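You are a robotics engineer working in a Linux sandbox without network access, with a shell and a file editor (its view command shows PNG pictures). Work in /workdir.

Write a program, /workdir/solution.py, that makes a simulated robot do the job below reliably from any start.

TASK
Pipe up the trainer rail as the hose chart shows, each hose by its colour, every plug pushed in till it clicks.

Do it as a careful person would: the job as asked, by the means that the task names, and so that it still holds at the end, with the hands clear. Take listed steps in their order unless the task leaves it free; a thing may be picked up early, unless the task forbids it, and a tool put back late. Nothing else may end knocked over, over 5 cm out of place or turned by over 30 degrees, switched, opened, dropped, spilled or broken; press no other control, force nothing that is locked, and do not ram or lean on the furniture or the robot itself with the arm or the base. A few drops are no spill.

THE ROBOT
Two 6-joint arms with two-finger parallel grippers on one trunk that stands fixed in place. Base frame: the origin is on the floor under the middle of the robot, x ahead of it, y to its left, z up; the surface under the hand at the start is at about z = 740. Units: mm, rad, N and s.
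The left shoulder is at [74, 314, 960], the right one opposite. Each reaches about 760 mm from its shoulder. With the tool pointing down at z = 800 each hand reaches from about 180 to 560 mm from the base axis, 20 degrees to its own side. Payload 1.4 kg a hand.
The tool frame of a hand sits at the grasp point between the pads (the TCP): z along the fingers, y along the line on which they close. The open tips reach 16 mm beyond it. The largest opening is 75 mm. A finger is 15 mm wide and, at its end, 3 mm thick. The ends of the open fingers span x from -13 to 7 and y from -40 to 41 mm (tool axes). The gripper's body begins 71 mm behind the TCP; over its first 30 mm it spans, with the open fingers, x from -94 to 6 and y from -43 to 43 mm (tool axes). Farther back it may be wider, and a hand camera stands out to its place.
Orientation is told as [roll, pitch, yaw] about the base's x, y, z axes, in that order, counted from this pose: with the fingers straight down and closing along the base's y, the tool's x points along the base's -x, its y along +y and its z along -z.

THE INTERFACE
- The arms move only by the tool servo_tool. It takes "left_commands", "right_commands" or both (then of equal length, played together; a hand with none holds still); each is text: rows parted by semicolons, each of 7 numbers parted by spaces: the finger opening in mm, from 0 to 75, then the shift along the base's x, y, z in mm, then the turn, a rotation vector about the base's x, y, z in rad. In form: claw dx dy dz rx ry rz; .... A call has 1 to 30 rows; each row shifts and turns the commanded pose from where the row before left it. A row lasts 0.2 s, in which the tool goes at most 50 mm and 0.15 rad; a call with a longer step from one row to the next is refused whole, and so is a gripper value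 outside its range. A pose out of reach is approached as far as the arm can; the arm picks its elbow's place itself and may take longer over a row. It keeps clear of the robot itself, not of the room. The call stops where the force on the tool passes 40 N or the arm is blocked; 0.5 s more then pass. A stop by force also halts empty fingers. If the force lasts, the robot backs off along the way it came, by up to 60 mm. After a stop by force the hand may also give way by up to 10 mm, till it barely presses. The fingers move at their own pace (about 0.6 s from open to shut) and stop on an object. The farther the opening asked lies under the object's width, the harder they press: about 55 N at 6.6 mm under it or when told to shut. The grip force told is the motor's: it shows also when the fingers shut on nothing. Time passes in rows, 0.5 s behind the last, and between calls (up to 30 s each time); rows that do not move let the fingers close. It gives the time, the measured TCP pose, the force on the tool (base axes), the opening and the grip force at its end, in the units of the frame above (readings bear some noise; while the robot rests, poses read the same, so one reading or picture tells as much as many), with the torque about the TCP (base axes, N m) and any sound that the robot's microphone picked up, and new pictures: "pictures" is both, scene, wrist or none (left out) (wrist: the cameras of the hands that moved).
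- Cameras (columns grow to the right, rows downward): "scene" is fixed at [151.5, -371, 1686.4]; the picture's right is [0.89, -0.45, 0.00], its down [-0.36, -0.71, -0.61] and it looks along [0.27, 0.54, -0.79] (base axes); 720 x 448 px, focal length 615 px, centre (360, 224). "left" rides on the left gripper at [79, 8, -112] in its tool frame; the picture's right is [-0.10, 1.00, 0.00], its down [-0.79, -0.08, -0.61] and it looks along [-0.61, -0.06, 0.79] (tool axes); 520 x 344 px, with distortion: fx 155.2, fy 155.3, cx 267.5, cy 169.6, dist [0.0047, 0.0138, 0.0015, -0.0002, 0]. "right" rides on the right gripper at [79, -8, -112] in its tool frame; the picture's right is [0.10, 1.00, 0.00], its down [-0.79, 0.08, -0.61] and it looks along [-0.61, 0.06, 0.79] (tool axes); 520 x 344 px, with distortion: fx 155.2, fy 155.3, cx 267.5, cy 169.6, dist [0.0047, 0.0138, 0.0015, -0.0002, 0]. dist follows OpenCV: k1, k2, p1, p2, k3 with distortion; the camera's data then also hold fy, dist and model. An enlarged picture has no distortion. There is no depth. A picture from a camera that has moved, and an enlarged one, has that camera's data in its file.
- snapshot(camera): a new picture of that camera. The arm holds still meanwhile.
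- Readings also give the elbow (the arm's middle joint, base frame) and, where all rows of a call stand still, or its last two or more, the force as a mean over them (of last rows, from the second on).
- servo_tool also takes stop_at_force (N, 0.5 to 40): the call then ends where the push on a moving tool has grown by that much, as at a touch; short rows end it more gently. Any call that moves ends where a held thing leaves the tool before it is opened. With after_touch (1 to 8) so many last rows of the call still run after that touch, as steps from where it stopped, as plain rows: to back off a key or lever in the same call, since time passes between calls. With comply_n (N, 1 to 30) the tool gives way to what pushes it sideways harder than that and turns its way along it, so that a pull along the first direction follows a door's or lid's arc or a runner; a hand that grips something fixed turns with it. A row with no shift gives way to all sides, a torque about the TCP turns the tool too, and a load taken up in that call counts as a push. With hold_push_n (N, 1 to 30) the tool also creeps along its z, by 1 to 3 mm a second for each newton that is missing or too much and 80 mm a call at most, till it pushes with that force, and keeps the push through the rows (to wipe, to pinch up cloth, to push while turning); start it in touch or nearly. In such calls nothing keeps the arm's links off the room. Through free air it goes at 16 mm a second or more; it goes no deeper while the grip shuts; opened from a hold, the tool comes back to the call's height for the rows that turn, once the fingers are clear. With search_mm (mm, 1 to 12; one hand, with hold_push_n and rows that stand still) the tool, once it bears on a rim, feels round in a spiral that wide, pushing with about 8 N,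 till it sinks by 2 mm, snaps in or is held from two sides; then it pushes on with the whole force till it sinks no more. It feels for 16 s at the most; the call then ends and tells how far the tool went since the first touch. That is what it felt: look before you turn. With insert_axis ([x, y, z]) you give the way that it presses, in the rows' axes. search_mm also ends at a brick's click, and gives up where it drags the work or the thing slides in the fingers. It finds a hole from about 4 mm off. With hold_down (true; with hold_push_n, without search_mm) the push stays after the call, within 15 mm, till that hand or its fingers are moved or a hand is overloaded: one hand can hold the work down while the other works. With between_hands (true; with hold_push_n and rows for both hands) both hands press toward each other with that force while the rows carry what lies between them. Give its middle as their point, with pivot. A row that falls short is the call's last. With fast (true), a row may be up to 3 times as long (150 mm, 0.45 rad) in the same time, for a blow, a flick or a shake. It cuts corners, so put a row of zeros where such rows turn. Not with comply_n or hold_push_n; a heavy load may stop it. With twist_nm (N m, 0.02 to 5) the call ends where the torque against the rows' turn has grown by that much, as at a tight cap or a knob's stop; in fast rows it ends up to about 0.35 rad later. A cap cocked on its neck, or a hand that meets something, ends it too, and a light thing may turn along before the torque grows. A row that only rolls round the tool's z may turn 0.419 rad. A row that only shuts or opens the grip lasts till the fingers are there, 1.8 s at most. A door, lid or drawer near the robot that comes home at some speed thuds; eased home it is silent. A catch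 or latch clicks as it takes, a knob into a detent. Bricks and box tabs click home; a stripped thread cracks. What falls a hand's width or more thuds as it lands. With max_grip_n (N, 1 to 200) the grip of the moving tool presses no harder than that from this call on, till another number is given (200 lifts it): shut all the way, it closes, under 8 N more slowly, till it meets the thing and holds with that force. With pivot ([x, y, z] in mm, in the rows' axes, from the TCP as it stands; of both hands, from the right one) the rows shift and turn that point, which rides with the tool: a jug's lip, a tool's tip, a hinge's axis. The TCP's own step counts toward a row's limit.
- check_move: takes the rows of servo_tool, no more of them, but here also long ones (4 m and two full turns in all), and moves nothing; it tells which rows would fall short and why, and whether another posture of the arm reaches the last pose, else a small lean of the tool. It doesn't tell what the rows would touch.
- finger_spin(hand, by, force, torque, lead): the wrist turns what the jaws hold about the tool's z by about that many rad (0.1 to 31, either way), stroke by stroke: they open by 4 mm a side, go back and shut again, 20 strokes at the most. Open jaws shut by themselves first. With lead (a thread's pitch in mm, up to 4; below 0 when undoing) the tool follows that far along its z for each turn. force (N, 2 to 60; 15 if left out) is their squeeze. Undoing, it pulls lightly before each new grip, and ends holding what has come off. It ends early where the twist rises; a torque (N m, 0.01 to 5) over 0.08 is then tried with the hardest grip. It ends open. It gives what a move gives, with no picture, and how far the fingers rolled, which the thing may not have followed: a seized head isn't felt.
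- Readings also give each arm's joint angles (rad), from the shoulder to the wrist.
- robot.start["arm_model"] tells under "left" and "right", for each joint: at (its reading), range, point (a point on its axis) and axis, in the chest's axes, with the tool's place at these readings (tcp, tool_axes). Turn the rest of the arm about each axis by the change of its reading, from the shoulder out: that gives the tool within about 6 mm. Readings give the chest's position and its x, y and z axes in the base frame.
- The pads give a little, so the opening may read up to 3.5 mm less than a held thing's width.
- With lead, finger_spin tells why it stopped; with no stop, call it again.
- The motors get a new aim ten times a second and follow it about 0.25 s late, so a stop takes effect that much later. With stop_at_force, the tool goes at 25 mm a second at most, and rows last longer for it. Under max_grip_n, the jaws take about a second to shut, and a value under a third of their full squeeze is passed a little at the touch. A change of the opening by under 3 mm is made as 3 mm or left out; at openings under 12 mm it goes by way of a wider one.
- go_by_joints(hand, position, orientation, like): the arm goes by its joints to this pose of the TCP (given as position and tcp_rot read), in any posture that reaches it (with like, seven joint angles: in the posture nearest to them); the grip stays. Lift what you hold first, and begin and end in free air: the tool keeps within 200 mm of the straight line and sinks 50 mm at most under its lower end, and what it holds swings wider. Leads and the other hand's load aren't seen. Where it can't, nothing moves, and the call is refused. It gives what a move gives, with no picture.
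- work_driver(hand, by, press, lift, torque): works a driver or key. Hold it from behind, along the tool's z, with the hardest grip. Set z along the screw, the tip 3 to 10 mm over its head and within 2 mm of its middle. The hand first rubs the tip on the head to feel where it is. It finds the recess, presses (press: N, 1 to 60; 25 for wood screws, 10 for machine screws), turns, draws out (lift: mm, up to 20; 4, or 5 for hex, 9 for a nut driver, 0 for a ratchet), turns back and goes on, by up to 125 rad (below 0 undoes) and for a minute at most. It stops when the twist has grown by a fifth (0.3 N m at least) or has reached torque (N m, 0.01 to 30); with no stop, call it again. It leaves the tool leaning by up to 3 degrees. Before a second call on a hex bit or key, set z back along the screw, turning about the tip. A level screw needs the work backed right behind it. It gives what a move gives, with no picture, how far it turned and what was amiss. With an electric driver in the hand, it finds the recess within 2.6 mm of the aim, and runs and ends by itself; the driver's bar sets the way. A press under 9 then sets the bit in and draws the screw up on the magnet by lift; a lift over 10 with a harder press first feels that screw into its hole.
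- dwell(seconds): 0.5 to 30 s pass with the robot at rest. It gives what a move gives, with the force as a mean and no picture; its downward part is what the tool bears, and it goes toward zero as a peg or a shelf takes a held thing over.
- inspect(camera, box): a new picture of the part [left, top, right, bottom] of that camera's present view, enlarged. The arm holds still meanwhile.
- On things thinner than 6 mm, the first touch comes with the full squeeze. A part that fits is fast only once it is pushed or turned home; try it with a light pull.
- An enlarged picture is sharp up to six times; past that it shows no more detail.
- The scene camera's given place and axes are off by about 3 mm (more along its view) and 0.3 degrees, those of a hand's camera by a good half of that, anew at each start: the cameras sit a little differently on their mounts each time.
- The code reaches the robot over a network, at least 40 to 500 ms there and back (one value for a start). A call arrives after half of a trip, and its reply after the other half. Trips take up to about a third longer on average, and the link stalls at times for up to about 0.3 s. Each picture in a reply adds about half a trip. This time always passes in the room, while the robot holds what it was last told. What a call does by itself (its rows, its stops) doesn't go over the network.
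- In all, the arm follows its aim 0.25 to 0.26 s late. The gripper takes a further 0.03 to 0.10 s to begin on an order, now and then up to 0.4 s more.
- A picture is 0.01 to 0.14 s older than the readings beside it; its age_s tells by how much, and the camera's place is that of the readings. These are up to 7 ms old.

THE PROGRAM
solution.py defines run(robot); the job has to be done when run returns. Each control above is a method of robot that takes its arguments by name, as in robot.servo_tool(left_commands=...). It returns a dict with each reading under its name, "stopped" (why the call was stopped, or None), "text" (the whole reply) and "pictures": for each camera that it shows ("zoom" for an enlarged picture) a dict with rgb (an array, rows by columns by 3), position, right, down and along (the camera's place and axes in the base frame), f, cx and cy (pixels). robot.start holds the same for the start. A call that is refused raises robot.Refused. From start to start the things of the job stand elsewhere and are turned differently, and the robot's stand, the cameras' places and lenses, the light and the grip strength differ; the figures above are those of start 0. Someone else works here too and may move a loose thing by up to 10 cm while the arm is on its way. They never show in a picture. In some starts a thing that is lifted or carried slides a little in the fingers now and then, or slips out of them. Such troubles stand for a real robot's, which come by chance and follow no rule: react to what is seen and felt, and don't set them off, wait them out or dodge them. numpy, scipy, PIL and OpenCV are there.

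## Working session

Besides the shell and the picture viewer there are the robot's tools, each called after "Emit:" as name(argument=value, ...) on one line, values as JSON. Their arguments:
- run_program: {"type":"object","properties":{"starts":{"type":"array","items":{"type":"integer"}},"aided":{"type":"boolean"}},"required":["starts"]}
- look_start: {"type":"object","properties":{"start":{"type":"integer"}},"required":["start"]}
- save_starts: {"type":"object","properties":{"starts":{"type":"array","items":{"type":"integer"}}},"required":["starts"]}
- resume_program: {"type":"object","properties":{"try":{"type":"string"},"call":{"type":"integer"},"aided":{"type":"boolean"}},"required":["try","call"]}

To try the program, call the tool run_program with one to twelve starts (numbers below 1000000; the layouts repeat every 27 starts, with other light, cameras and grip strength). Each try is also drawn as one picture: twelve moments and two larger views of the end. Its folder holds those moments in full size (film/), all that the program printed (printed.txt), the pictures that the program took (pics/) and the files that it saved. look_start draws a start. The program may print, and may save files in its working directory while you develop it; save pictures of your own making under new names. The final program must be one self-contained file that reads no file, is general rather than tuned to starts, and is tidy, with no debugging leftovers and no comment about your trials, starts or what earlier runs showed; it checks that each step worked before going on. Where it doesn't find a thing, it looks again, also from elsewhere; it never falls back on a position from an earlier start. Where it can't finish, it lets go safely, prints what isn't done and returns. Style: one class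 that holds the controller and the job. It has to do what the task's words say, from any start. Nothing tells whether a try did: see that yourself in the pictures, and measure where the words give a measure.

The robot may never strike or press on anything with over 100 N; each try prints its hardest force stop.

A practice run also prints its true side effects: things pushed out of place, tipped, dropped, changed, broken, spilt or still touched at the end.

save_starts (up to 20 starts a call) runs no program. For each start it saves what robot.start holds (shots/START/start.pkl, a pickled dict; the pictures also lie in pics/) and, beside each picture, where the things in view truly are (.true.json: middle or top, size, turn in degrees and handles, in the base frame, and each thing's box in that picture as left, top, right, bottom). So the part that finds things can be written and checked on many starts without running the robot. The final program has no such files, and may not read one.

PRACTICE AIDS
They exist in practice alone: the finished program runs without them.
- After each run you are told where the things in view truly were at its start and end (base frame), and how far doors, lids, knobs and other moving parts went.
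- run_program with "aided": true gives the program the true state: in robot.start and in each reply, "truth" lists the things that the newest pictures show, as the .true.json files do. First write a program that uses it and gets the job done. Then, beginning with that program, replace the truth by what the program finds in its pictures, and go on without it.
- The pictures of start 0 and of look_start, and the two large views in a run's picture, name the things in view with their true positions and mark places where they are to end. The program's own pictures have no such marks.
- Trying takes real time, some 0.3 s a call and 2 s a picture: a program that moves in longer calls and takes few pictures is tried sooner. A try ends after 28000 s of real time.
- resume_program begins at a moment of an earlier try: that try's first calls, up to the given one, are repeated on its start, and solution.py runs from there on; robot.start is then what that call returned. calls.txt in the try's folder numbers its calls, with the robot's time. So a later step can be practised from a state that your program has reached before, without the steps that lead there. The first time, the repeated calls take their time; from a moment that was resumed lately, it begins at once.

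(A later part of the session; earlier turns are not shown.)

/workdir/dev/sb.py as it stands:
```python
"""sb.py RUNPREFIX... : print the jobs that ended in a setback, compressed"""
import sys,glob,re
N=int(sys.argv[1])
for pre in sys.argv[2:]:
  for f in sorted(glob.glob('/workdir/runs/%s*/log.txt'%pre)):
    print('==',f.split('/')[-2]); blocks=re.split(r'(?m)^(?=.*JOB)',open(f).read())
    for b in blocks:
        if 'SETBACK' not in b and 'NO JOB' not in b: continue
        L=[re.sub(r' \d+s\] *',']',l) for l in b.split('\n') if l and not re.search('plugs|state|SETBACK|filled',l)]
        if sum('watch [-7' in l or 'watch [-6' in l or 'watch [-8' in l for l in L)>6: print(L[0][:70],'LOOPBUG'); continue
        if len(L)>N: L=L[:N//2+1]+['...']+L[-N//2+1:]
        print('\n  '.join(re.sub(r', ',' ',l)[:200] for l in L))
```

Emit:
run_program(starts=[138,139,140,142,144,145,146,148,149,150,151,153])

```text
start 138: the program ran to its end; ended at 740 s after 499 calls; force stops 0; side effects: none; picture: runs/036_start138/film.png
truly, at the start (base frame, mm): red hose middle [359.0, -70.0, 744.0]; red hose plug middle [436.0, 2.0, 748.0], turned -81.0 degrees; red hose plug middle [455.0, -112.0, 748.0], turned -81.0 degrees; blue hose middle [326.0, 421.0, 744.0]; blue hose plug middle [434.0, 447.0, 748.0], turned -108.0 degrees; blue hose plug middle [399.0, 337.0, 748.0], turned -108.0 degrees; yellow hose middle [360.0, 99.0, 744.0]; yellow hose plug middle [428.0, 173.0, 748.0], turned -66.0 degrees; yellow hose plug middle [475.0, 66.0, 748.0], turned -66.0 degrees; green hose middle [301.0, -271.0, 744.0]; green hose plug middle [412.0, -269.0, 748.0], turned -121.0 degrees; green hose plug middle [353.0, -369.0, 748.0], turned -121.0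 degrees; black hose middle [224.0, 23.0, 739.0]; black hose plug middle [331.0, 54.0, 748.0], turned -105.0 degrees; black hose plug middle [300.0, -57.0, 748.0], turned -105.0 degrees
truly, at the end (base frame, mm): red hose middle [393.0, 331.0, 776.0]; red hose plug middle [481.0, 280.0, 782.0], turned 90.0 degrees; red hose plug middle [481.0, 380.0, 782.0], turned 90.0 degrees; blue hose middle [388.0, 165.0, 766.0]; blue hose plug middle [481.0, 230.0, 782.0], turned -90.0 degrees; blue hose plug middle [481.0, 100.0, 782.0], turned -90.0 degrees; yellow hose middle [399.0, 89.0, 767.0]; yellow hose plug middle [481.0, 180.0, 782.0], turned -90.0 degrees; yellow hose plug middle [481.0, -20.0, 782.0], turned -90.0 degrees; green hose middle [397.0, -50.0, 769.0]; green hose plug middle [481.0, 50.0, 782.0], turned -90.0 degrees; green hose plug middle [481.0, -150.0, 782.0], turned -90.0 degrees; black hose middle [396.0, -170.0, 771.0]; black hose plug middle [481.0, -70.0, 782.0], turned -90.0 degrees; black hose plug middle [481.0, -270.0, 782.0], turned -90.0 degrees
[499 740s] filled 10 setbacks 0 shifts 6 sounds snapsnapsnapsnapsnapsnapsnapsnapsnapsnap cpu 42

start 139: the program ran to its end; ended at 618 s after 447 calls; force stops 0; side effects: none; picture: runs/036_start139/film.png
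truly, at the start (base frame, mm): red hose middle [364.0, 77.0, 744.0]; red hose plug middle [440.0, 158.0, 748.0], turned -74.0 degrees; red hose plug middle [472.0, 47.0, 748.0], turned -74.0 degrees; blue hose middle [348.0, 460.0, 744.0]; blue hose plug middle [458.0, 476.0, 748.0], turned -113.0 degrees; blue hose plug middle [412.0, 370.0, 748.0], turned -113.0 degrees; yellow hose middle [325.0, 254.0, 744.0]; yellow hose plug middle [421.0, 312.0, 748.0], turned -90.0 degrees; yellow hose plug middle [420.0, 196.0, 748.0], turned -90.0 degrees; green hose middle [419.0, -154.0, 744.0]; green hose plug middle [497.0, -75.0, 748.0], turned -76.0 degrees; green hose plug middle [526.0, -187.0, 748.0], turned -75.0 degrees; black hose middle [370.0, -103.0, 746.0]; black hose plug middle [447.0, -21.0, 748.0], turned -73.0 degrees; black hose plug middle [478.0, -132.0, 748.0], turned -74.0 degrees
truly, at the end (base frame, mm): red hose middle [437.0, 380.0, 765.0]; red hose plug middle [531.0, 430.0, 782.0], turned -90.0 degrees; red hose plug middle [531.0, 330.0, 782.0], turned -90.0 degrees; blue hose middle [438.0, 215.0, 767.0]; blue hose plug middle [531.0, 280.0, 782.0], turned -90.0 degrees; blue hose plug middle [530.0, 150.0, 782.0], turned -90.0 degrees; yellow hose middle [448.0, 130.0, 766.0]; yellow hose plug middle [531.0, 230.0, 782.0], turned -90.0 degrees; yellow hose plug middle [531.0, 30.0, 782.0], turned -90.0 degrees; green hose middle [447.0, 0.0, 769.0]; green hose plug middle [531.0, 100.0, 782.0], turned -90.0 degrees; green hose plug middle [531.0, -100.0, 782.0], turned -90.0 degrees; black hose middle [446.0, -120.0, 775.0]; black hose plug middle [531.0, -220.0, 782.0], turned 90.0 degrees; black hose plug middle [531.0, -20.0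, 782.0], turned 90.0 degrees
[447 618s] filled 10 setbacks 1 shifts 2 sounds snapsnapsnapsnapsnapsnapsnapsnapsnapsnap cpu 33

start 140: the program ran to its end; ended at 736 s after 464 calls; force stops 0; side effects: none; picture: runs/036_start140/film.png
truly, at the start (base frame, mm): red hose middle [373.0, 185.0, 744.0]; red hose plug middle [465.0, 248.0, 748.0], turned -87.0 degrees; red hose plug middle [471.0, 132.0, 748.0], turned -87.0 degrees; blue hose middle [299.0, 414.0, 744.0]; blue hose plug middle [353.0, 511.0, 748.0], turned -61.0 degrees; blue hose plug middle [410.0, 410.0, 748.0], turned -61.0 degrees; yellow hose middle [306.0, 263.0, 746.0]; yellow hose plug middle [410.0, 303.0, 748.0], turned -100.0 degrees; yellow hose plug middle [391.0, 189.0, 748.0], turned -101.0 degrees; green hose middle [335.0, -129.0, 744.0]; green hose plug middle [435.0, -78.0, 748.0], turned -94.0 degrees; green hose plug middle [426.0, -193.0, 748.0], turned -94.0 degrees; black hose middle [288.0, 52.0, 744.0]; black hose plug middle [398.0, 73.0, 748.0], turned -110.0 degrees; black hose plug middle [358.0, -36.0, 748.0], turned -110.0 degrees
truly, at the end (base frame, mm): red hose middle [387.0, 380.0, 766.0]; red hose plug middle [481.0, 430.0, 782.0], turned -90.0 degrees; red hose plug middle [481.0, 330.0, 782.0], turned -90.0 degrees; blue hose middle [389.0, 215.0, 763.0]; blue hose plug middle [481.0, 280.0, 782.0], turned -90.0 degrees; blue hose plug middle [481.0, 150.0, 782.0], turned -90.0 degrees; yellow hose middle [397.0, 130.0, 769.0]; yellow hose plug middle [481.0, 230.0, 782.0], turned -90.0 degrees; yellow hose plug middle [481.0, 30.0, 782.0], turned -90.0 degrees; green hose middle [396.0, 0.0, 771.0]; green hose plug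 middle [481.0, 100.0, 782.0], turned -90.0 degrees; green hose plug middle [481.0, -100.0, 782.0], turned -90.0 degrees; black hose middle [396.0, -119.0, 776.0]; black hose plug middle [481.0, -220.0, 782.0], turned 90.0 degrees; black hose plug middle [481.0, -20.0, 782.0], turned 90.0 degrees
[464 736s] filled 10 setbacks 0 shifts 3 sounds snapsnapsnapsnapsnapsnapsnapsnapsnapsnap cpu 34

start 142: the program ran to its end; ended at 806 s after 433 calls; force stops 0; side effects: none; picture: runs/036_start142/film.png
truly, at the start (base frame, mm): red hose middle [414.0, 10.0, 744.0]; red hose plug middle [497.0, 85.0, 748.0], turned -79.0 degrees; red hose plug middle [519.0, -29.0, 748.0], turned -79.0 degrees; blue hose middle [294.0, 274.0, 744.0]; blue hose plug middle [397.0, 321.0, 748.0], turned -96.0 degrees; blue hose plug middle [379.0, 204.0, 748.0], turned -96.0 degrees; yellow hose middle [371.0, 243.0, 744.0]; yellow hose plug middle [466.0, 301.0, 748.0], turned -90.0 degrees; yellow hose plug middle [466.0, 185.0, 748.0], turned -90.0 degrees; green hose middle [337.0, -231.0, 744.0]; green hose plug middle [389.0, -133.0, 748.0], turned -59.0 degrees; green hose plug middle [448.0, -232.0, 748.0], turned -59.0 degrees; black hose middle [414.0, -55.0, 746.0]; black hose plug middle [502.0, 12.0, 748.0], turned -84.0 degrees; black hose plug middle [514.0, -103.0, 748.0], turned -84.0 degrees
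truly, at the end (base frame, mm): red hose middle [437.0, 330.0, 765.0]; red hose plug middle [531.0, 380.0, 782.0], turned -90.0 degrees; red hose plug middle [531.0, 280.0, 782.0], turned -90.0 degrees; blue hose middle [438.0, 164.0, 768.0]; blue hose plug middle [531.0, 230.0, 782.0], turned -90.0 degrees; blue hose plug middle [531.0, 100.0, 782.0], turned -90.0 degrees; yellow hose middle [447.0, 80.0, 768.0]; yellow hose plug middle [531.0, 180.0, 782.0], turned -90.0 degrees; yellow hose plug middle [531.0, -20.0, 782.0], turned -90.0 degrees; green hose middle [448.0, -50.0, 766.0]; green hose plug middle [531.0, 50.0, 782.0], turned -90.0 degrees; green hose plug middle [531.0, -150.0, 782.0], turned -90.0 degrees; black hose middle [447.0, -170.0, 770.0]; black hose plug middle [531.0, -70.0, 782.0], turned -90.0 degrees; black hose plug middle [531.0, -270.0, 782.0], turned -90.0 degrees
[433 805s] filled 10 setbacks 0 shifts 2 sounds snapsnapsnapsnapsnapsnapsnapsnapsnapsnap cpu 32

start 144: the program ran to its end; ended at 623 s after 413 calls; force stops 0; side effects: none; picture: runs/036_start144/film.png
truly, at the start (base frame, mm): red hose middle [311.0, 81.0, 744.0]; red hose plug middle [416.0, 120.0, 748.0], turned -101.0 degrees; red hose plug middle [393.0, 6.0, 748.0], turned -101.0 degrees; blue hose middle [296.0, 274.0, 744.0]; blue hose plug middle [381.0, 347.0, 748.0], turned -81.0 degrees; blue hose plug middle [400.0, 232.0, 748.0], turned -81.0 degrees; yellow hose middle [281.0, 197.0, 746.0]; yellow hose plug middle [354.0, 281.0, 748.0], turned -73.0 degrees; yellow hose plug middle [390.0, 171.0, 748.0], turned -72.0 degrees; green hose middle [352.0, -327.0, 744.0]; green hose plug middle [453.0, -279.0, 748.0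], turned -96.0 degrees; green hose plug middle [440.0, -395.0, 748.0], turned -96.0 degrees; black hose middle [350.0, -145.0, 744.0]; black hose plug middle [420.0, -58.0, 748.0], turned -70.0 degrees; black hose plug middle [459.0, -167.0, 748.0], turned -70.0 degrees
truly, at the end (base frame, mm): red hose middle [387.0, 330.0, 766.0]; red hose plug middle [481.0, 380.0, 782.0], turned -90.0 degrees; red hose plug middle [481.0, 280.0, 782.0], turned -90.0 degrees; blue hose middle [388.0, 165.0, 769.0]; blue hose plug middle [481.0, 230.0, 782.0], turned -90.0 degrees; blue hose plug middle [481.0, 100.0, 782.0], turned -90.0 degrees; yellow hose middle [397.0, 78.0, 770.0]; yellow hose plug middle [481.0, 180.0, 782.0], turned -90.0 degrees; yellow hose plug middle [481.0, -20.0, 782.0], turned -90.0 degrees; green hose middle [397.0, -50.0, 770.0]; green hose plug middle [481.0, 50.0, 782.0], turned -90.0 degrees; green hose plug middle [481.0, -150.0, 782.0], turned -90.0 degrees; black hose middle [397.0, -170.0, 767.0]; black hose plug middle [481.0, -70.0, 782.0], turned -90.0 degrees; black hose plug middle [481.0, -270.0, 782.0], turned -90.0 degrees
[413 622s] filled 10 setbacks 0 shifts 2 sounds snapsnapsnapsnapsnapsnapsnapsnapsnapsnap cpu 32

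start 145: the program ran to its end; ended at 908 s after 527 calls; force stops 0; side effects: none; picture: runs/036_start145/film.png
truly, at the start (base frame, mm): red hose middle [406.0, 21.0, 744.0]; red hose plug middle [480.0, 105.0, 748.0], turned -73.0 degrees; red hose plug middle [514.0, -6.0, 748.0], turned -73.0 degrees; blue hose middle [461.0, 584.0, 744.0]; blue hose plug middle [573.0, 579.0, 748.0], turned -124.0 degrees; blue hose plug middle [508.0, 483.0, 748.0], turned -124.0 degrees; yellow hose middle [335.0, 238.0, 744.0]; yellow hose plug middle [440.0, 276.0, 748.0], turned -102.0 degrees; yellow hose plug middle [416.0, 162.0, 748.0], turned -102.0 degrees; green hose middle [351.0, -160.0, 744.0]; green hose plug middle [458.0, -129.0, 748.0], turned -105.0 degrees; green hose plug middle [429.0, -241.0, 748.0], turned -105.0 degrees; black hose middle [351.0, 23.0, 746.0]; black hose plug middle [466.0, 34.0, 748.0], turned -112.0 degrees; black hose plug middle [413.0, -60.0, 748.0], turned -108.0 degrees
truly, at the end (base frame, mm): red hose middle [437.0, 430.0, 765.0]; red hose plug middle [531.0, 480.0, 782.0], turned -90.0 degrees; red hose plug middle [531.0, 380.0, 782.0], turned -90.0 degrees; blue hose middle [438.0, 265.0, 767.0]; blue hose plug middle [531.0, 330.0, 782.0], turned -90.0 degrees; blue hose plug middle [531.0, 200.0, 782.0], turned -90.0 degrees; yellow hose middle [448.0, 180.0, 767.0]; yellow hose plug middle [531.0, 280.0, 782.0], turned -90.0 degrees; yellow hose plug middle [531.0, 80.0, 782.0], turned -90.0 degrees; green hose middle [446.0, 51.0, 771.0]; green hose plug middle [531.0, 150.0, 782.0], turned -90.0 degrees; green hose plug middle [531.0, -50.0, 782.0], turned -91.0 degrees;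 black hose middle [446.0, -70.0, 776.0]; black hose plug middle [531.0, -170.0, 782.0], turned 90.0 degrees; black hose plug middle [531.0, 30.0, 782.0], turned 90.0 degrees
[527 908s] filled 10 setbacks 1 shifts 4 sounds snapsnapsnapsnapsnapsnapsnapsnapsnapsnap cpu 39

start 146: the program ran to its end; ended at 807 s after 499 calls; force stops 0; side effects: none; picture: runs/036_start146/film.png
truly, at the start (base frame, mm): red hose middle [355.0, 62.0, 749.0]; red hose plug middle [458.0, 115.0, 748.0], turned -99.0 degrees; red hose plug middle [441.0, 1.0, 748.0], turned -99.0 degrees; blue hose middle [283.0, 164.0, 746.0]; blue hose plug middle [368.0, 236.0, 748.0], turned -81.0 degrees; blue hose plug middle [387.0, 121.0, 748.0], turned -82.0 degrees; yellow hose middle [328.0, 115.0, 744.0]; yellow hose plug middle [431.0, 159.0, 748.0], turned -98.0 degrees; yellow hose plug middle [414.0, 44.0, 748.0], turned -98.0 degrees; green hose middle [239.0, -395.0, 743.0]; green hose plug middle [336.0, -340.0, 748.0], turned -92.0 degrees; green hose plug middle [332.0, -456.0, 748.0], turned -92.0 degrees; black hose middle [350.0, -136.0, 744.0]; black hose plug middle [433.0, -62.0, 748.0], turned -80.0 degrees; black hose plug middle [454.0, -176.0, 748.0], turned -80.0 degrees
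truly, at the end (base frame, mm): red hose middle [387.0, 220.0, 771.0]; red hose plug middle [481.0, 280.0, 782.0], turned -90.0 degrees; red hose plug middle [481.0, 180.0, 782.0], turned -90.0 degrees; blue hose middle [388.0, 64.0, 768.0]; blue hose plug middle [481.0, 130.0, 782.0], turned -90.0 degrees; blue hose plug middle [481.0, 0.0, 782.0], turned -90.0 degrees; yellow hose middle [397.0, -20.0, 769.0]; yellow hose plug middle [481.0, 80.0, 782.0], turned -90.0 degrees; yellow hose plug middle [481.0, -120.0, 782.0], turned -90.0 degrees; green hose middle [397.0, -150.0, 767.0]; green hose plug middle [481.0, -50.0, 782.0], turned -90.0 degrees; green hose plug middle [481.0, -250.0, 782.0], turned -90.0 degrees; black hose middle [396.0, -270.0, 776.0]; black hose plug middle [481.0, -370.0, 782.0], turned 90.0 degrees; black hose plug middle [481.0, -170.0, 782.0], turned 90.0 degrees
[499 807s] filled 10 setbacks 0 shifts 5 sounds snapsnapsnapsnapsnapsnapsnapsnapsnapsnap cpu 38

start 148: the program ran to its end; ended at 652 s after 432 calls; force stops 0; side effects: none; picture: runs/036_start148/film.png
truly, at the start (base frame, mm): red hose middle [302.0, -77.0, 744.0]; red hose plug middle [362.0, 17.0, 748.0], turned -64.0 degrees; red hose plug middle [413.0, -88.0, 748.0], turned -64.0 degrees; blue hose middle [397.0, 357.0, 744.0]; blue hose plug middle [507.0, 372.0, 748.0], turned -114.0 degrees; blue hose plug middle [460.0, 266.0, 748.0], turned -114.0 degrees; yellow hose middle [342.0, 76.0, 744.0]; yellow hose plug middle [407.0, 157.0, 748.0], turned -64.0 degrees; yellow hose plug middle [458.0, 53.0, 748.0], turned -64.0 degrees; green hose middle [243.0, -267.0, 743.0]; green hose plug middle [348.0, -229.0, 748.0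], turned -102.0 degrees; green hose plug middle [325.0, -343.0, 748.0], turned -102.0 degrees; black hose middle [352.0, -262.0, 744.0]; black hose plug middle [448.0, -204.0, 748.0], turned -91.0 degrees; black hose plug middle [446.0, -320.0, 748.0], turned -91.0 degrees
truly, at the end (base frame, mm): red hose middle [386.0, 230.0, 772.0]; red hose plug middle [481.0, 180.0, 782.0], turned 90.0 degrees; red hose plug middle [481.0, 280.0, 782.0], turned 90.0 degrees; blue hose middle [387.0, 65.0, 772.0]; blue hose plug middle [481.0, 0.0, 782.0], turned 90.0 degrees; blue hose plug middle [481.0, 130.0, 782.0], turned 90.0 degrees; yellow hose middle [397.0, -13.0, 771.0]; yellow hose plug middle [481.0, 80.0, 782.0], turned -90.0 degrees; yellow hose plug middle [481.0, -120.0, 782.0], turned -90.0 degrees; green hose middle [397.0, -150.0, 770.0]; green hose plug middle [481.0, -50.0, 782.0], turned -90.0 degrees; green hose plug middle [481.0, -250.0, 782.0], turned -90.0 degrees; black hose middle [397.0, -270.0, 768.0]; black hose plug middle [481.0, -170.0, 782.0], turned -90.0 degrees; black hose plug middle [481.0, -370.0, 782.0], turned -90.0 degrees
[432 652s] filled 10 setbacks 0 shifts 3 sounds snapsnapsnapsnapsnapsnapsnapsnapsnapsnap cpu 35

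start 149: the program ran to its end; ended at 861 s after 471 calls; force stops 0; side effects: none; picture: runs/036_start149/film.png
truly, at the start (base frame, mm): red hose middle [340.0, 155.0, 746.0]; red hose plug middle [431.0, 219.0, 748.0], turned -86.0 degrees; red hose plug middle [438.0, 103.0, 748.0], turned -86.0 degrees; blue hose middle [228.0, 352.0, 741.0]; blue hose plug middle [314.0, 423.0, 748.0], turned -82.0 degrees; blue hose plug middle [330.0, 308.0, 748.0], turned -82.0 degrees; yellow hose middle [361.0, 218.0, 744.0]; yellow hose plug middle [464.0, 261.0, 748.0], turned -99.0 degrees; yellow hose plug middle [446.0, 146.0, 748.0], turned -99.0 degrees; green hose middle [320.0, -355.0, 744.0]; green hose plug middle [383.0, -263.0, 748.0], turned -66.0 degrees; green hose plug middle [430.0, -369.0, 748.0], turned -66.0 degrees; black hose middle [293.0, -12.0, 744.0]; black hose plug middle [378.0, 60.0, 748.0], turned -81.0 degrees; black hose plug middle [396.0, -54.0, 748.0], turned -81.0 degrees
truly, at the end (base frame, mm): red hose middle [388.0, 328.0, 762.0]; red hose plug middle [481.0, 380.0, 782.0], turned -90.0 degrees; red hose plug middle [481.0, 280.0, 782.0], turned -90.0 degrees; blue hose middle [388.0, 164.0, 770.0]; blue hose plug middle [481.0, 230.0, 782.0], turned -90.0 degrees; blue hose plug middle [481.0, 100.0, 782.0], turned -90.0 degrees; yellow hose middle [397.0, 79.0, 771.0]; yellow hose plug middle [481.0, 180.0, 782.0], turned -90.0 degrees; yellow hose plug middle [481.0, -20.0, 782.0], turned -90.0 degrees; green hose middle [397.0, -49.0, 772.0]; green hose plug middle [481.0, -150.0, 782.0], turned 90.0 degrees; green hose plug middle [481.0, 50.0, 782.0], turned 90.0 degrees; black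 hose middle [397.0, -170.0, 768.0]; black hose plug middle [481.0, -70.0, 782.0], turned -90.0 degrees; black hose plug middle [481.0, -270.0, 782.0], turned -90.0 degrees
[471 861s] filled 10 setbacks 0 shifts 4 sounds snapsnapsnapsnapsnapsnapsnapsnapsnapsnap cpu 36

start 150: the program ran to its end; ended at 818 s after 525 calls; force stops 1, the hardest at 40 N; side effects: none; picture: runs/036_start150/film.png
truly, at the start (base frame, mm): red hose middle [346.0, -48.0, 744.0]; red hose plug middle [450.0, -9.0, 748.0], turned -99.0 degrees; red hose plug middle [431.0, -120.0, 748.0], turned -102.0 degrees; blue hose middle [366.0, 312.0, 744.0]; blue hose plug middle [459.0, 374.0, 748.0], turned -88.0 degrees; blue hose plug middle [463.0, 258.0, 748.0], turned -88.0 degrees; yellow hose middle [294.0, 108.0, 741.0]; yellow hose plug middle [416.0, 154.0, 748.0], turned -91.0 degrees; yellow hose plug middle [349.0, 11.0, 753.0], turned -115.0 degrees; green hose middle [388.0, -277.0, 746.0]; green hose plug middle [477.0, -208.0, 748.0], turned -82.0 degrees; green hose plug middle [488.0, -323.0, 748.0], turned -83.0 degrees; black hose middle [414.0, -218.0, 744.0]; black hose plug middle [512.0, -163.0, 748.0], turned -91.0 degrees; black hose plug middle [507.0, -279.0, 748.0], turned -92.0 degrees
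truly, at the end (base frame, mm): red hose middle [439.0, 241.0, 773.0]; red hose plug middle [531.0, 180.0, 782.0], turned -91.0 degrees; red hose plug middle [531.0, 280.0, 782.0], turned 89.0 degrees; blue hose middle [437.0, 66.0, 771.0]; blue hose plug middle [531.0, 130.0, 782.0], turned -90.0 degrees; blue hose plug middle [531.0, 0.0, 782.0], turned -90.0 degrees; yellow hose middle [446.0, -14.0, 773.0]; yellow hose plug middle [531.0, 80.0, 781.0], turned -90.0 degrees; yellow hose plug middle [530.0, -120.0, 782.0], turned -91.0 degrees; green hose middle [447.0, -151.0, 771.0]; green hose plug middle [531.0, -250.0, 782.0], turned 90.0 degrees; green hose plug middle [531.0, -50.0, 782.0], turned 90.0 degrees; black hose middle [447.0, -270.0, 766.0]; black hose plug middle [531.0, -170.0, 782.0], turned -90.0 degrees; black hose plug middle [531.0, -370.0, 782.0], turned -90.0 degrees
[525 818s] filled 10 setbacks 2 shifts 5 sounds snapsnapsnapsnapsnapsnapsnapsnapsnapsnap cpu 38

start 151: the program ran to its end; ended at 626 s after 450 calls; force stops 0; side effects: none; picture: runs/036_start151/film.png
truly, at the start (base frame, mm): red hose middle [332.0, 47.0, 746.0]; red hose plug middle [418.0, 115.0, 748.0], turned -83.0 degrees; red hose plug middle [436.0, 0.0, 748.0], turned -85.0 degrees; blue hose middle [332.0, 303.0, 744.0]; blue hose plug middle [429.0, 357.0, 748.0], turned -92.0 degrees; blue hose plug middle [425.0, 242.0, 748.0], turned -92.0 degrees; yellow hose middle [275.0, 93.0, 744.0]; yellow hose plug middle [360.0, 165.0, 748.0], turned -81.0 degrees; yellow hose plug middle [378.0, 51.0, 748.0], turned -81.0 degrees; green hose middle [367.0, -358.0, 744.0]; green hose plug middle [454.0, -287.0, 748.0], turned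 -82.0 degrees; green hose plug middle [469.0, -402.0, 748.0], turned -82.0 degrees; black hose middle [256.0, -90.0, 744.0]; black hose plug middle [356.0, -40.0, 748.0], turned -95.0 degrees; black hose plug middle [346.0, -156.0, 748.0], turned -95.0 degrees
truly, at the end (base frame, mm): red hose middle [386.0, 330.0, 774.0]; red hose plug middle [481.0, 280.0, 782.0], turned 90.0 degrees; red hose plug middle [481.0, 380.0, 782.0], turned 90.0 degrees; blue hose middle [388.0, 164.0, 768.0]; blue hose plug middle [481.0, 230.0, 782.0], turned -90.0 degrees; blue hose plug middle [481.0, 100.0, 782.0], turned -90.0 degrees; yellow hose middle [398.0, 80.0, 767.0]; yellow hose plug middle [481.0, 180.0, 782.0], turned -90.0 degrees; yellow hose plug middle [481.0, -20.0, 782.0], turned -90.0 degrees; green hose middle [397.0, -50.0, 770.0]; green hose plug middle [481.0, 50.0, 782.0], turned -90.0 degrees; green hose plug middle [481.0, -150.0, 782.0], turned -90.0 degrees; black hose middle [396.0, -170.0, 776.0]; black hose plug middle [481.0, -270.0, 782.0], turned 90.0 degrees; black hose plug middle [481.0, -70.0, 782.0], turned 90.0 degrees
[450 626s] filled 10 setbacks 0 shifts 3 sounds snapsnapsnapsnapsnapsnapsnapsnapsnapsnap cpu 34

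start 153: the program ran to its end; ended at 807 s after 485 calls; force stops 0; side effects: none; picture: runs/036_start153/film.png
truly, at the start (base frame, mm): red hose middle [372.0, 22.0, 744.0]; red hose plug middle [474.0, 67.0, 748.0], turned -98.0 degrees; red hose plug middle [459.0, -48.0, 748.0], turned -98.0 degrees; blue hose middle [348.0, 376.0, 744.0]; blue hose plug middle [460.0, 381.0, 748.0], turned -119.0 degrees; blue hose plug middle [403.0, 279.0, 748.0], turned -119.0 degrees; yellow hose middle [253.0, 33.0, 743.0]; yellow hose plug middle [312.0, 128.0, 748.0], turned -63.0 degrees; yellow hose plug middle [363.0, 24.0, 748.0], turned -63.0 degrees; green hose middle [287.0, -372.0, 744.0]; green hose plug middle [365.0, -293.0, 748.0], turned -76.0 degrees; green hose plug middle [393.0, -406.0, 748.0], turned -76.0 degrees; black hose middle [323.0, -199.0, 744.0]; black hose plug middle [372.0, -99.0, 748.0], turned -57.0 degrees; black hose plug middle [435.0, -196.0, 748.0], turned -57.0 degrees
truly, at the end (base frame, mm): red hose middle [387.0, 280.0, 765.0]; red hose plug middle [481.0, 330.0, 782.0], turned -90.0 degrees; red hose plug middle [481.0, 230.0, 782.0], turned -90.0 degrees; blue hose middle [387.0, 114.0, 771.0]; blue hose plug middle [481.0, 180.0, 782.0], turned -90.0 degrees; blue hose plug middle [481.0, 50.0, 782.0], turned -90.0 degrees; yellow hose middle [396.0, 30.0, 773.0]; yellow hose plug middle [481.0, -70.0, 782.0], turned 90.0 degrees; yellow hose plug middle [481.0, 130.0, 782.0], turned 90.0 degrees; green hose middle [397.0, -100.0, 772.0]; green hose plug middle [481.0, -200.0, 782.0], turned 90.0 degrees; green hose plug middle [481.0, 0.0, 782.0], turned 90.0 degrees; black hose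 middle [397.0, -220.0, 769.0]; black hose plug middle [481.0, -120.0, 782.0], turned -90.0 degrees; black hose plug middle [481.0, -320.0, 782.0], turned -90.0 degrees
[485 807s] filled 10 setbacks 0 shifts 5 sounds snapsnapsnapsnapsnapsnapsnapsnapsnapsnap cpu 38
```

```bash
cd /workdir; python3 dev/sb.py 10 036 | cut -c1-260; grep -n "stopp\|force" runs/036_start150/log.txt | cut -c1-400
```

```text
== 036_start138
== 036_start139
[46]JOB black (-223 -543 8 a-78) right P 0.15 along r160  -> slot -740 yaw -1.6 cost 2 cpu 0.3
  [50]servo pick lag [0.0 0.0 0.0] F [0.6 0.5 -0.4] ['right hand out of reach approached as far as the arm can: row 2 (row 2: joint 6 at its end (1 is at the shoulder); short by 7.0 mm and 0.035 rad)']
  [50]pick False reg 36/36 d0.7 gap 27.4 tool (-222 -543 42 a97) pad None
  [52]servo pick lag [0.0 0.0 0.0] F [1.1 -0.4 0.3] ['right hand out of reach approached as far as the arm can: row 5 (row 5: joint 6 at its end (1 is at the shoulder); short by 6.0 mm and 0.0 rad)']
== 036_start140
== 036_start142
== 036_start144
== 036_start145
[347]JOB black (-101 -751 6 a-9) right P 0.72 along 0  -> 7 cost 4 cpu 0.5
  [353]pick True reg 36/37 d1.3 gap 14.0 tool (-106 -749 18 a170) pad [-0.1 -0.1 3.7]
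  [360]watch [-20.9 0.2 3.2] share 0.59 reg 43/51 d3.0 pad [-1.4 0.0 1.5] P 0.72 trim [0.0 0.0 0.0]
  [363]watch [-9.7 -0.8 1.3] share 0.57 reg 36/44 d1.2 pad [-1.4 0.1 1.2] P 0.72 trim [0.0 0.0 0.0]
  [366]watch [2.3 2.0 -0.4] share 0.52 reg 33/40 d1.7 pad [-1.5 -0.2 0.9] P 0.72 trim [0.0 0.6 -0.9]
  [369]watch [3.7 -0.2 0.9] share 0.54 reg FAIL 22/35 d0.0 pad [-1.5 0.3 0.8] P 0.72 trim [0.0 -0.8 -0.6]
  ...
  [405]watch [11.0 0.5 5.4] share 0.54 reg 34/36 d0.9 pad [-2.0 0.5 -0.1] P 0.72 trim [0.0 -5.7 -12.0]
  [406]servo watch lag [31.0 8.0 11.0] F [14.1 3.9 -5.9] []
  [407]servo carry lag [-2.0 7.0 6.0] F [-1.1 -0.5 -0.1] []
  [409]servo carry lag [-1.0 2.0 10.0] F [-0.9 -1.3 3.0] []
== 036_start146
== 036_start148
== 036_start149
== 036_start150
[87]JOB green (-205 -557 8 a-94) right P 0.15 along r160 back -> slot -350 yaw 1.6 cost 1 cpu 0.2
  [92]servo pick lag [0.0 0.0 0.0] F [0.3 0.7 0.7] ['stopped in row 6 (right hand): the force on the tool passed its limit at 40 N (the readings are from after the stop); the commanded pose is now the m
  [92]pick False reg 99/103 d1.7 gap 27.0 tool (-207 -559 18 a-90) pad None
[392]JOB red (-52 -190 7 a6) left P 0.62 along -4  -> 0 cost 118 cpu 0.3
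  [397]pick True reg 190/198 d0.8 gap 14.0 tool (-59 -195 17 a-174) pad [2.3 -0.0 -0.1]
  [398]servo carry lag [8.0 3.0 -9.0] F [5.8 -0.8 -5.9] []
  [399]servo carry lag [8.0 -61.0 -3.0] F [9.9 -17.5 -14.5] []
  [400]carry FAILED gap 14.0
== 036_start151
== 036_start153
20:[92 162s]   servo pick lag [0.0, 0.0, 0.0] F [0.3, 0.7, 0.7] ['stopped in row 6 (right hand): the force on the tool passed its limit at 40 N (the readings are from after the stop); the commanded pose is now the measured one']
```

```bash
cd /workdir; awk '/JOB black \(-101 -751/{f=1} f' runs/036_start145/log.txt | head -62 | cut -c1-200; echo; sed -n 15,32p runs/036_start150/log.txt | cut -c1-250; grep -n "JOB\|plugs\|SETB" runs/036_start150/log.txt | cut -c1-260; sed -n 86,96p runs/036_start150/calls.txt | cut -c1-500
```

```text
[347 605s] JOB black (-101 -751 6 a-9) right P 0.72 along 0  -> 7 cost 4 cpu 0.5
[353 617s]   pick True reg 36/37 d1.3 gap 14.0 tool (-106 -749 18 a170) pad [-0.1, -0.1, 3.7]
[360 628s]   watch [-20.9, 0.2, 3.2] share 0.59 reg 43/51 d3.0 pad [-1.4, 0.0, 1.5] P 0.72 trim [0.0, 0.0, 0.0]
[363 631s]   watch [-9.7, -0.8, 1.3] share 0.57 reg 36/44 d1.2 pad [-1.4, 0.1, 1.2] P 0.72 trim [0.0, 0.0, 0.0]
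[366 636s]   watch [2.3, 2.0, -0.4] share 0.52 reg 33/40 d1.7 pad [-1.5, -0.2, 0.9] P 0.72 trim [0.0, 0.6, -0.9]
[369 640s]   watch [3.7, -0.2, 0.9] share 0.54 reg FAIL 22/35 d0.0 pad [-1.5, 0.3, 0.8] P 0.72 trim [0.0, -0.8, -0.6]
[370 646s]   push (21, -4, 0) False tip [3.6, -0.4, -4.3]
[372 646s]   watch [3.5, 0.6, -3.6] share 0.54 reg 27/35 d1.0 pad [-1.3, 0.1, 1.4] P 0.72 trim [0.0, -0.8, -0.6]
[375 651s]   watch [6.9, 0.6, 4.5] share 0.56 reg FAIL 23/35 d0.0 pad [-1.4, 0.4, 1.4] P 0.72 trim [0.0, -1.2, 1.5]
[378 656s]   watch [6.3, 1.2, 6.0] share 0.52 reg 30/41 d1.3 pad [-1.6, 0.4, 1.1] P 0.72 trim [0.0, -1.7, -0.6]
[381 660s]   watch [0.7, -1.7, -2.4] share 0.51 reg 34/40 d1.6 pad [-1.4, 1.1, 2.1] P 0.71 trim [0.0, -2.5, -2.7]
[384 665s]   watch [9.1, 0.6, 5.7] share 0.57 reg 34/40 d1.5 pad [-1.8, 0.3, 1.0] P 0.72 trim [0.0, -1.3, -0.6]
[387 670s]   watch [11.1, 1.8, 5.7] share 0.37 reg 37/45 d1.3 pad [-2.0, -1.4, 0.0] P 0.71 trim [0.0, -1.7, -2.7]
[388 674s]   servo peck lag [4.0, 4.0, 10.0] F [2.2, 2.5, 1.1] []
[390 674s]   watch [10.8, 1.0, 5.7] share 0.54 reg 31/42 d1.1 pad [-2.0, 0.2, 0.3] P 0.72 trim [0.0, -1.6, -4.8]
[391 679s]   servo peck lag [4.0, 5.0, 11.0] F [2.5, 3.2, 1.6] []
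[393 679s]   watch [11.1, 0.7, 5.3] share 0.44 reg 36/42 d1.1 pad [-2.0, 0.2, 0.5] P 0.72 trim [0.0, -3.7, -6.9]
[394 684s]   servo peck lag [4.0, 5.0, 12.0] F [-0.2, -0.4, 0.5] []
[396 684s]   watch [11.3, 0.5, 5.5] share 0.53 reg 28/35 d1.0 pad [-2.0, 0.2, -0.0] P 0.72 trim [0.0, -4.2, -7.8]
[397 688s]   servo peck lag [4.0, 5.0, 15.0] F [0.7, 1.5, 1.7] []
[399 688s]   watch [11.0, 1.1, 5.5] share 0.35 reg 26/32 d0.7 pad [-1.9, 0.0, 0.0] P 0.72 trim [0.0, -4.5, -9.9]
[400 693s]   servo peck lag [4.0, 7.0, 16.0] F [0.2, 1.4, 2.4] []
[402 693s]   watch [11.4, 0.7, 5.5] share 0.49 reg 36/42 d0.9 pad [-1.8, -0.4, 0.2] P 0.71 trim [0.0, -5.2, -12.0]
[403 698s]   servo peck lag [4.0, 7.0, 16.0] F [-0.8, 0.5, 3.6] []
[405 698s]   watch [11.0, 0.5, 5.4] share 0.54 reg 34/36 d0.9 pad [-2.0, 0.5, -0.1] P 0.72 trim [0.0, -5.7, -12.0]
[406 701s]   servo watch lag [31.0, 8.0, 11.0] F [14.1, 3.9, -5.9] []
[407 704s]   servo carry lag [-2.0, 7.0, 6.0] F [-1.1, -0.5, -0.1] []
[409 709s]   servo carry lag [-1.0, 2.0, 10.0] F [-0.9, -1.3, 3.0] []
[411 712s]   SETBACK
[411 712s] --- state 24
[420 726s] plugs bla[-608, -443](-134 -608 7 a-17)(-171 -443 7 a9) missing 0
[420 726s] JOB black (-134 -608 7 a-17) right P 0.5 along 0  -> slot -620 yaw 0.0 cost 24 cpu 0.3
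[425 735s]   pick True reg 98/105 d1.0 gap 14.0 tool (-139 -603 19 a162) pad [3.5, -0.0, 1.0]
[432 758s] --- state 26
[438 766s] plugs bla[-611, -508](-88 -550 6 a-26)(-110 -611 7 a-1) missing 0
[438 766s] JOB black (-110 -611 7 a-1) right P 0.5 along 0  -> 9 cost 0 cpu 0.5
[443 776s]   pick True reg 80/89 d0.3 gap 14.0 tool (-117 -609 19 a179) pad [2.6, 0.0, 0.4]
[448 782s]   watch [-15.2, -2.1, 1.9] share 0.67 reg 95/103 d1.5 pad [1.9, 0.2, -0.9] P 0.51 trim [0.0, 0.0, 0.0]
[451 785s]   watch [-5.4, 0.8, 0.4] share 0.67 reg 65/70 d0.3 pad [1.8, 0.5, -0.9] P 0.51 trim [0.0, 0.0, 0.0]
[454 789s]   watch [7.7, 0.2, 0.5] share 0.55 reg 50/52 d1.4 pad [1.9, 0.3, -0.8] P 0.51 trim [0.0, -0.5, -0.2]
[455 795s]   servo push lag [2.0, 1.0, 1.0] F [-2.4, -0.8, 0.0] ['heard: snap']
[455 795s]   push (21, -4, 0) True tip [13.5, 2.2, 0.1]
[460 800s]   depth 9 15.0 share 0.62 reg 72/77 d1.4
[460 800s] --- state 28
[466 810s] plugs bla[-668, -544](-81 -544 6 a18) missing 0
[466 810s] JOB black (-81 -544 6 a18) left P 0.5 along 0  -> 7 cost 54 cpu 0.2
[473 826s]   pick True reg 107/128 d1.3 gap 14.2 tool (-89 -546 17 a-163) pad [-0.2, 0.0, -0.3]
[474 828s]   servo carry lag [-1.0, 4.0, -10.0] F [0.4, 0.3, -1.5] []
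[478 833s]   watch [-19.6, 2.8, -1.3] share 0.48 reg 171/185 d1.2 pad [0.2, 0.9, 0.3] P 0.45 trim [0.0, 0.0, 0.0]
[482 838s]   watch [-8.0, 0.1, -4.8] share 0.43 reg 139/143 d0.5 pad [-0.1, 0.2, -0.4] P 0.50 trim [0.0, 0.0, 0.0]
[485 842s]   watch [1.9, 0.2, 0.1] share 0.36 reg 132/136 d1.1 pad [-0.1, -0.0, -0.6] P 0.52 trim [0.0, -0.1, 2.1]
[486 848s]   servo push lag [2.0, -1.0, -1.0] F [3.5, -2.7, -1.3] ['heard: snap']
[486 848s]   push (21, -4, 0) True tip [14.7, -0.3, 0.5]
[491 854s]   depth 7 15.0 share 0.60 reg 192/196 d0.1
[494 859s]   depth 0 15.3 share 0.98 reg 130/130 d0.5
[497 863s]   depth 1 15.0 share 0.96 reg 183/184 d0.3
[501 868s]   depth 2 15.3 share 0.61 reg 209/211 d0.8
[504 871s]   depth 3 14.8 share 1.00 reg 211/218 d0.1
[507 875s]   depth 4 15.0 share 0.95 reg 230/234 d0.3
[510 878s]   depth 5 15.2 share 0.95 reg 237/240 d0.2
[513 881s]   depth 6 15.1 share 0.99 reg 213/214 d0.2
[516 885s]   depth 7 15.0 share 0.64 reg 186/187 d0.2

[63 100s] JOB red (-98 -286 8 a-14) left P 0.5 along 0  -> slot 160 yaw 0.0 cost 17 cpu 0.5
[69 110s]   pick True reg 254/262 d1.1 gap 14.2 tool (-103 -286 16 a166) pad [1.8, -0.0, -2.2]
[76 134s] --- state 4
[87 153s] plugs red[78, 211](-93 211 7 a-0)(-101 78 8 a-11) blu[-26, 93](-83 -23 6 a3)(-87 93 6 a3)<red yel[-256, -129](-111 -255 9 a0)(-97 -129 8 a1) gre[-615, -488](-58 -604 7 a8)(-70 -488 7 a7) bla[-559, -441](-39 -559 7 a-3)(-34 -443 6 a-1)<gre m
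[87 153s] JOB green (-205 -557 8 a-94) right P 0.15 along r160 back -> slot -350 yaw 1.6 cost 1 cpu 0.2
[92 162s]   servo pick lag [0.0, 0.0, 0.0] F [0.3, 0.7, 0.7] ['stopped in row 6 (right hand): the force on the tool passed its limit at 40 N (the readings are from after the stop); the commanded pose is now the measured one']
[92 162s]   pick False reg 99/103 d1.7 gap 27.0 tool (-207 -559 18 a-90) pad None
[94 166s]   SETBACK
[94 166s] --- state 6
[100 175s] plugs red[78, 211](-93 211 7 a-0)(-101 78 8 a-11) blu[-26, 93](-83 -23 6 a3)(-87 93 6 a3)<red yel[-256, -129](-111 -255 9 a0)(-97 -129 8 a1) gre[-614, -488](-58 -604 6 a9)(-70 -488 6 a8) bla[-559, -441](-39 -559 6 a-2)(-35 -443 7 a-2)<gre 
[100 175s] JOB green (-58 -604 6 a9) right P 0.5 along 0  -> slot -350 yaw 0.0 cost 14 cpu 0.2
[105 184s]   pick True reg 150/159 d0.5 gap 14.0 tool (-64 -604 18 a-173) pad [0.8, 0.0, 0.9]
[112 204s] --- state 8
[120 216s] plugs red[78, 211](-93 211 7 a-0)(-101 78 8 a-11) blu[-26, 93](-83 -23 6 a3)(-87 93 6 a3)<red yel[-255, -129](-111 -255 9 a-0)(-97 -129 8 a1)<gre gre[-350, -245](-114 -350 7 a-6)(-92 -300 7 a-35) bla[-559, -441](-39 -559 6 a-2)(-35 -443 7 
[120 216s] JOB black (-39 -559 6 a-2) right P 0.5 along 0  -> 9 cost 0 cpu 0.6
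[125 225s]   pick True reg 161/165 d0.6 gap 14.0 tool (-45 -558 18 a178) pad [1.1, -0.0, 1.0]
[130 232s]   watch [-17.8, -0.7, 0.6] share 0.67 reg 128/132 d0.3 pad [1.0, 0.2, 1.0] P 0.51 trim [0.0, 0.0, 0.0]
[133 234s]   watch [-6.4, 0.5, 1.0] share 0.63 reg 101/106 d0.2 pad [1.1, 0.1, 1.1] P 0.51 trim [0.0, 0.0, 0.0]
10:[46 64s] plugs red[-399, -274](-97 -288 7 a-9)(-116 -399 7 a-11)<yel blu[-26, 94](-88 94 6 a2)(-83 -23 6 a3) yel[-266, -118](-198 -266 12 a-23)(-132 -126 8 a-1) gre[-615, -488](-58 -604 7 a8)(-70 -488 7 a7) bla[-559, -441](-39 -559 7 a-3)(-35 -443 7 a-1)<gr
11:[46 64s] JOB yellow (-132 -126 8 a-1) left P 0.5 along 0  -> slot -180 yaw 0.0 cost 14 cpu 0.2
14:[63 100s] plugs red[-399, -268](-98 -286 8 a-14)(-116 -399 7 a-11) blu[-26, 94](-88 94 6 a2)(-84 -22 7 a2) yel[-256, -129](-111 -255 9 a0)(-97 -129 8 a1) gre[-615, -488](-58 -604 7 a8)(-70 -488 7 a7) bla[-559, -441](-39 -559 7 a-3)(-35 -443 7 a-1)<gre missi
15:[63 100s] JOB red (-98 -286 8 a-14) left P 0.5 along 0  -> slot 160 yaw 0.0 cost 17 cpu 0.5
18:[87 153s] plugs red[78, 211](-93 211 7 a-0)(-101 78 8 a-11) blu[-26, 93](-83 -23 6 a3)(-87 93 6 a3)<red yel[-256, -129](-111 -255 9 a0)(-97 -129 8 a1) gre[-615, -488](-58 -604 7 a8)(-70 -488 7 a7) bla[-559, -441](-39 -559 7 a-3)(-34 -443 6 a-1)<gre missing 
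19:[87 153s] JOB green (-205 -557 8 a-94) right P 0.15 along r160 back -> slot -350 yaw 1.6 cost 1 cpu 0.2
22:[94 166s]   SETBACK
24:[100 175s] plugs red[78, 211](-93 211 7 a-0)(-101 78 8 a-11) blu[-26, 93](-83 -23 6 a3)(-87 93 6 a3)<red yel[-256, -129](-111 -255 9 a0)(-97 -129 8 a1) gre[-614, -488](-58 -604 6 a9)(-70 -488 6 a8) bla[-559, -441](-39 -559 6 a-2)(-35 -443 7 a-2)<gre missing
25:[100 175s] JOB green (-58 -604 6 a9) right P 0.5 along 0  -> slot -350 yaw 0.0 cost 14 cpu 0.2
28:[120 216s] plugs red[78, 211](-93 211 7 a-0)(-101 78 8 a-11) blu[-26, 93](-83 -23 6 a3)(-87 93 6 a3)<red yel[-255, -129](-111 -255 9 a-0)(-97 -129 8 a1)<gre gre[-350, -245](-114 -350 7 a-6)(-92 -300 7 a-35) bla[-559, -441](-39 -559 6 a-2)(-35 -443 7 a-1) mi
29:[120 216s] JOB black (-39 -559 6 a-2) right P 0.5 along 0  -> 9 cost 0 cpu 0.6
38:[148 256s] plugs red[78, 211](-93 211 7 a-0)(-101 78 8 a-11) blu[-26, 93](-83 -23 6 a3)(-87 93 6 a3)<red yel[-255, -129](-111 -255 9 a-0)(-97 -129 8 a1)<gre gre[-350, -245](-114 -350 7 a-6)(-92 -300 7 a-35) bla[-624, -461](-42 -461 7 a31) missing 0
39:[148 256s] JOB black (-42 -461 7 a31) right P 0.5 along 0  -> 7 cost 0 cpu 0.1
48:[176 296s] plugs red[78, 211](-93 211 7 a-0)(-101 78 8 a-11) blu[-26, 93](-83 -23 6 a3)(-87 93 6 a3)<red yel[-255, -129](-111 -255 9 a-0)(-97 -129 8 a1)<gre gre[-350, -245](-114 -350 7 a-6)(-92 -300 7 a-35) missing 0
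49:[176 296s] JOB green (-114 -350 7 a-6) right P 0.5 along 0  -> 8 cost 0 cpu 0.5
58:[205 336s] plugs red[78, 211](-93 211 7 a-0)(-101 78 8 a-11) blu[-26, 93](-83 -23 6 a3)(-87 93 6 a3)<red yel[-255, -129](-111 -255 8 a0)(-97 -129 8 a1) gre[-516, -335](-99 -335 6 a50) missing 0
59:[205 336s] JOB green (-99 -335 6 a50) right P 0.5 along 0  -> 5 cost 0 cpu 0.1
68:[233 375s] plugs red[78, 211](-93 211 7 a-0)(-101 78 8 a-11) blu[-26, 93](-83 -23 6 a3)(-87 93 6 a3)<red yel[-255, -129](-97 -129 8 a1)(-111 -255 8 a-0) missing 0
69:[233 375s] JOB yellow (-111 -255 8 a-0) right P 0.5 along 0  -> 6 cost 3 cpu 0.5
79:[265 424s] plugs red[78, 211](-93 211 7 a-0)(-101 78 8 a-11) blu[-26, 93](-84 -22 7 a2)(-87 93 6 a3)<red yel[-378, -188](-107 -188 8 a59) missing 0
80:[265 424s] JOB yellow (-107 -188 8 a59) left P 0.5 along 0  -> 3 cost 0 cpu 0.1
89:[295 470s] plugs red[78, 211](-93 211 7 a-0)(-101 78 8 a-11) blu[-26, 93](-84 -22 7 a2)(-87 93 6 a3)<red missing 0
90:[295 470s] JOB blue (-84 -22 7 a2) left P 0.62 along 0  -> 4 cost 2 cpu 0.4
99:[329 522s] plugs red[-83, 188](-100 -83 7 a-42)(-97 188 7 a46) blu[-228, -17](-115 -17 7 a77)<red missing 0
100:[329 522s] JOB blue (-115 -17 7 a77) left P 0.5 along 0  -> 2 cost 10 cpu 0.1
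109:[361 568s] plugs red[-118, 188](-104 77 7 a57)(-97 188 7 a46) missing 0
110:[361 568s] JOB red (-104 77 7 a57) left P 0.5 along 0  -> 1 cost 0 cpu 0.6
119:[392 614s] plugs red[-192, -190](-52 -190 7 a6) missing 0
120:[392 614s] JOB red (-52 -190 7 a6) left P 0.62 along -4  -> 0 cost 118 cpu 0.3
125:[402 632s]   SETBACK
127:[409 642s] plugs red[-199, -92](-54 -198 7 a4) missing 0
128:[409 642s] JOB red (-172 -163 8 a-78) left P 0.15 along r115  -> (-181 -79 8 a34) cost 77 cpu 0.2
132:[427 674s] plugs red[-198, -69](-88 -198 8 a-31) missing 0
133:[427 674s] JOB red (-167 -155 8 a-27) left P 0.15 along r70  -> (-185 -15 8 a0) cost 74 cpu 0.3
136:[445 702s] plugs red[-82, 51](-178 51 9 a82) missing 0
137:[445 702s] JOB red (-178 51 9 a82) left P 0.5 along 0  -> 0 cost 8 cpu 0.1
86 153.2 s servo_tool
87 153.3 s inspect
88 158.5 s servo_tool
89 160.1 s servo_tool
90 160.3 s inspect
91 160.6 s inspect
92 162.5 s servo_tool
93 164.0 s servo_tool
94 166.0 s servo_tool
95 170.1 s servo_tool
96 170.3 s inspect
```

```bash
cd /workdir/dev; python3 vw.py 036_start150 map
```

```text
(no output)
```

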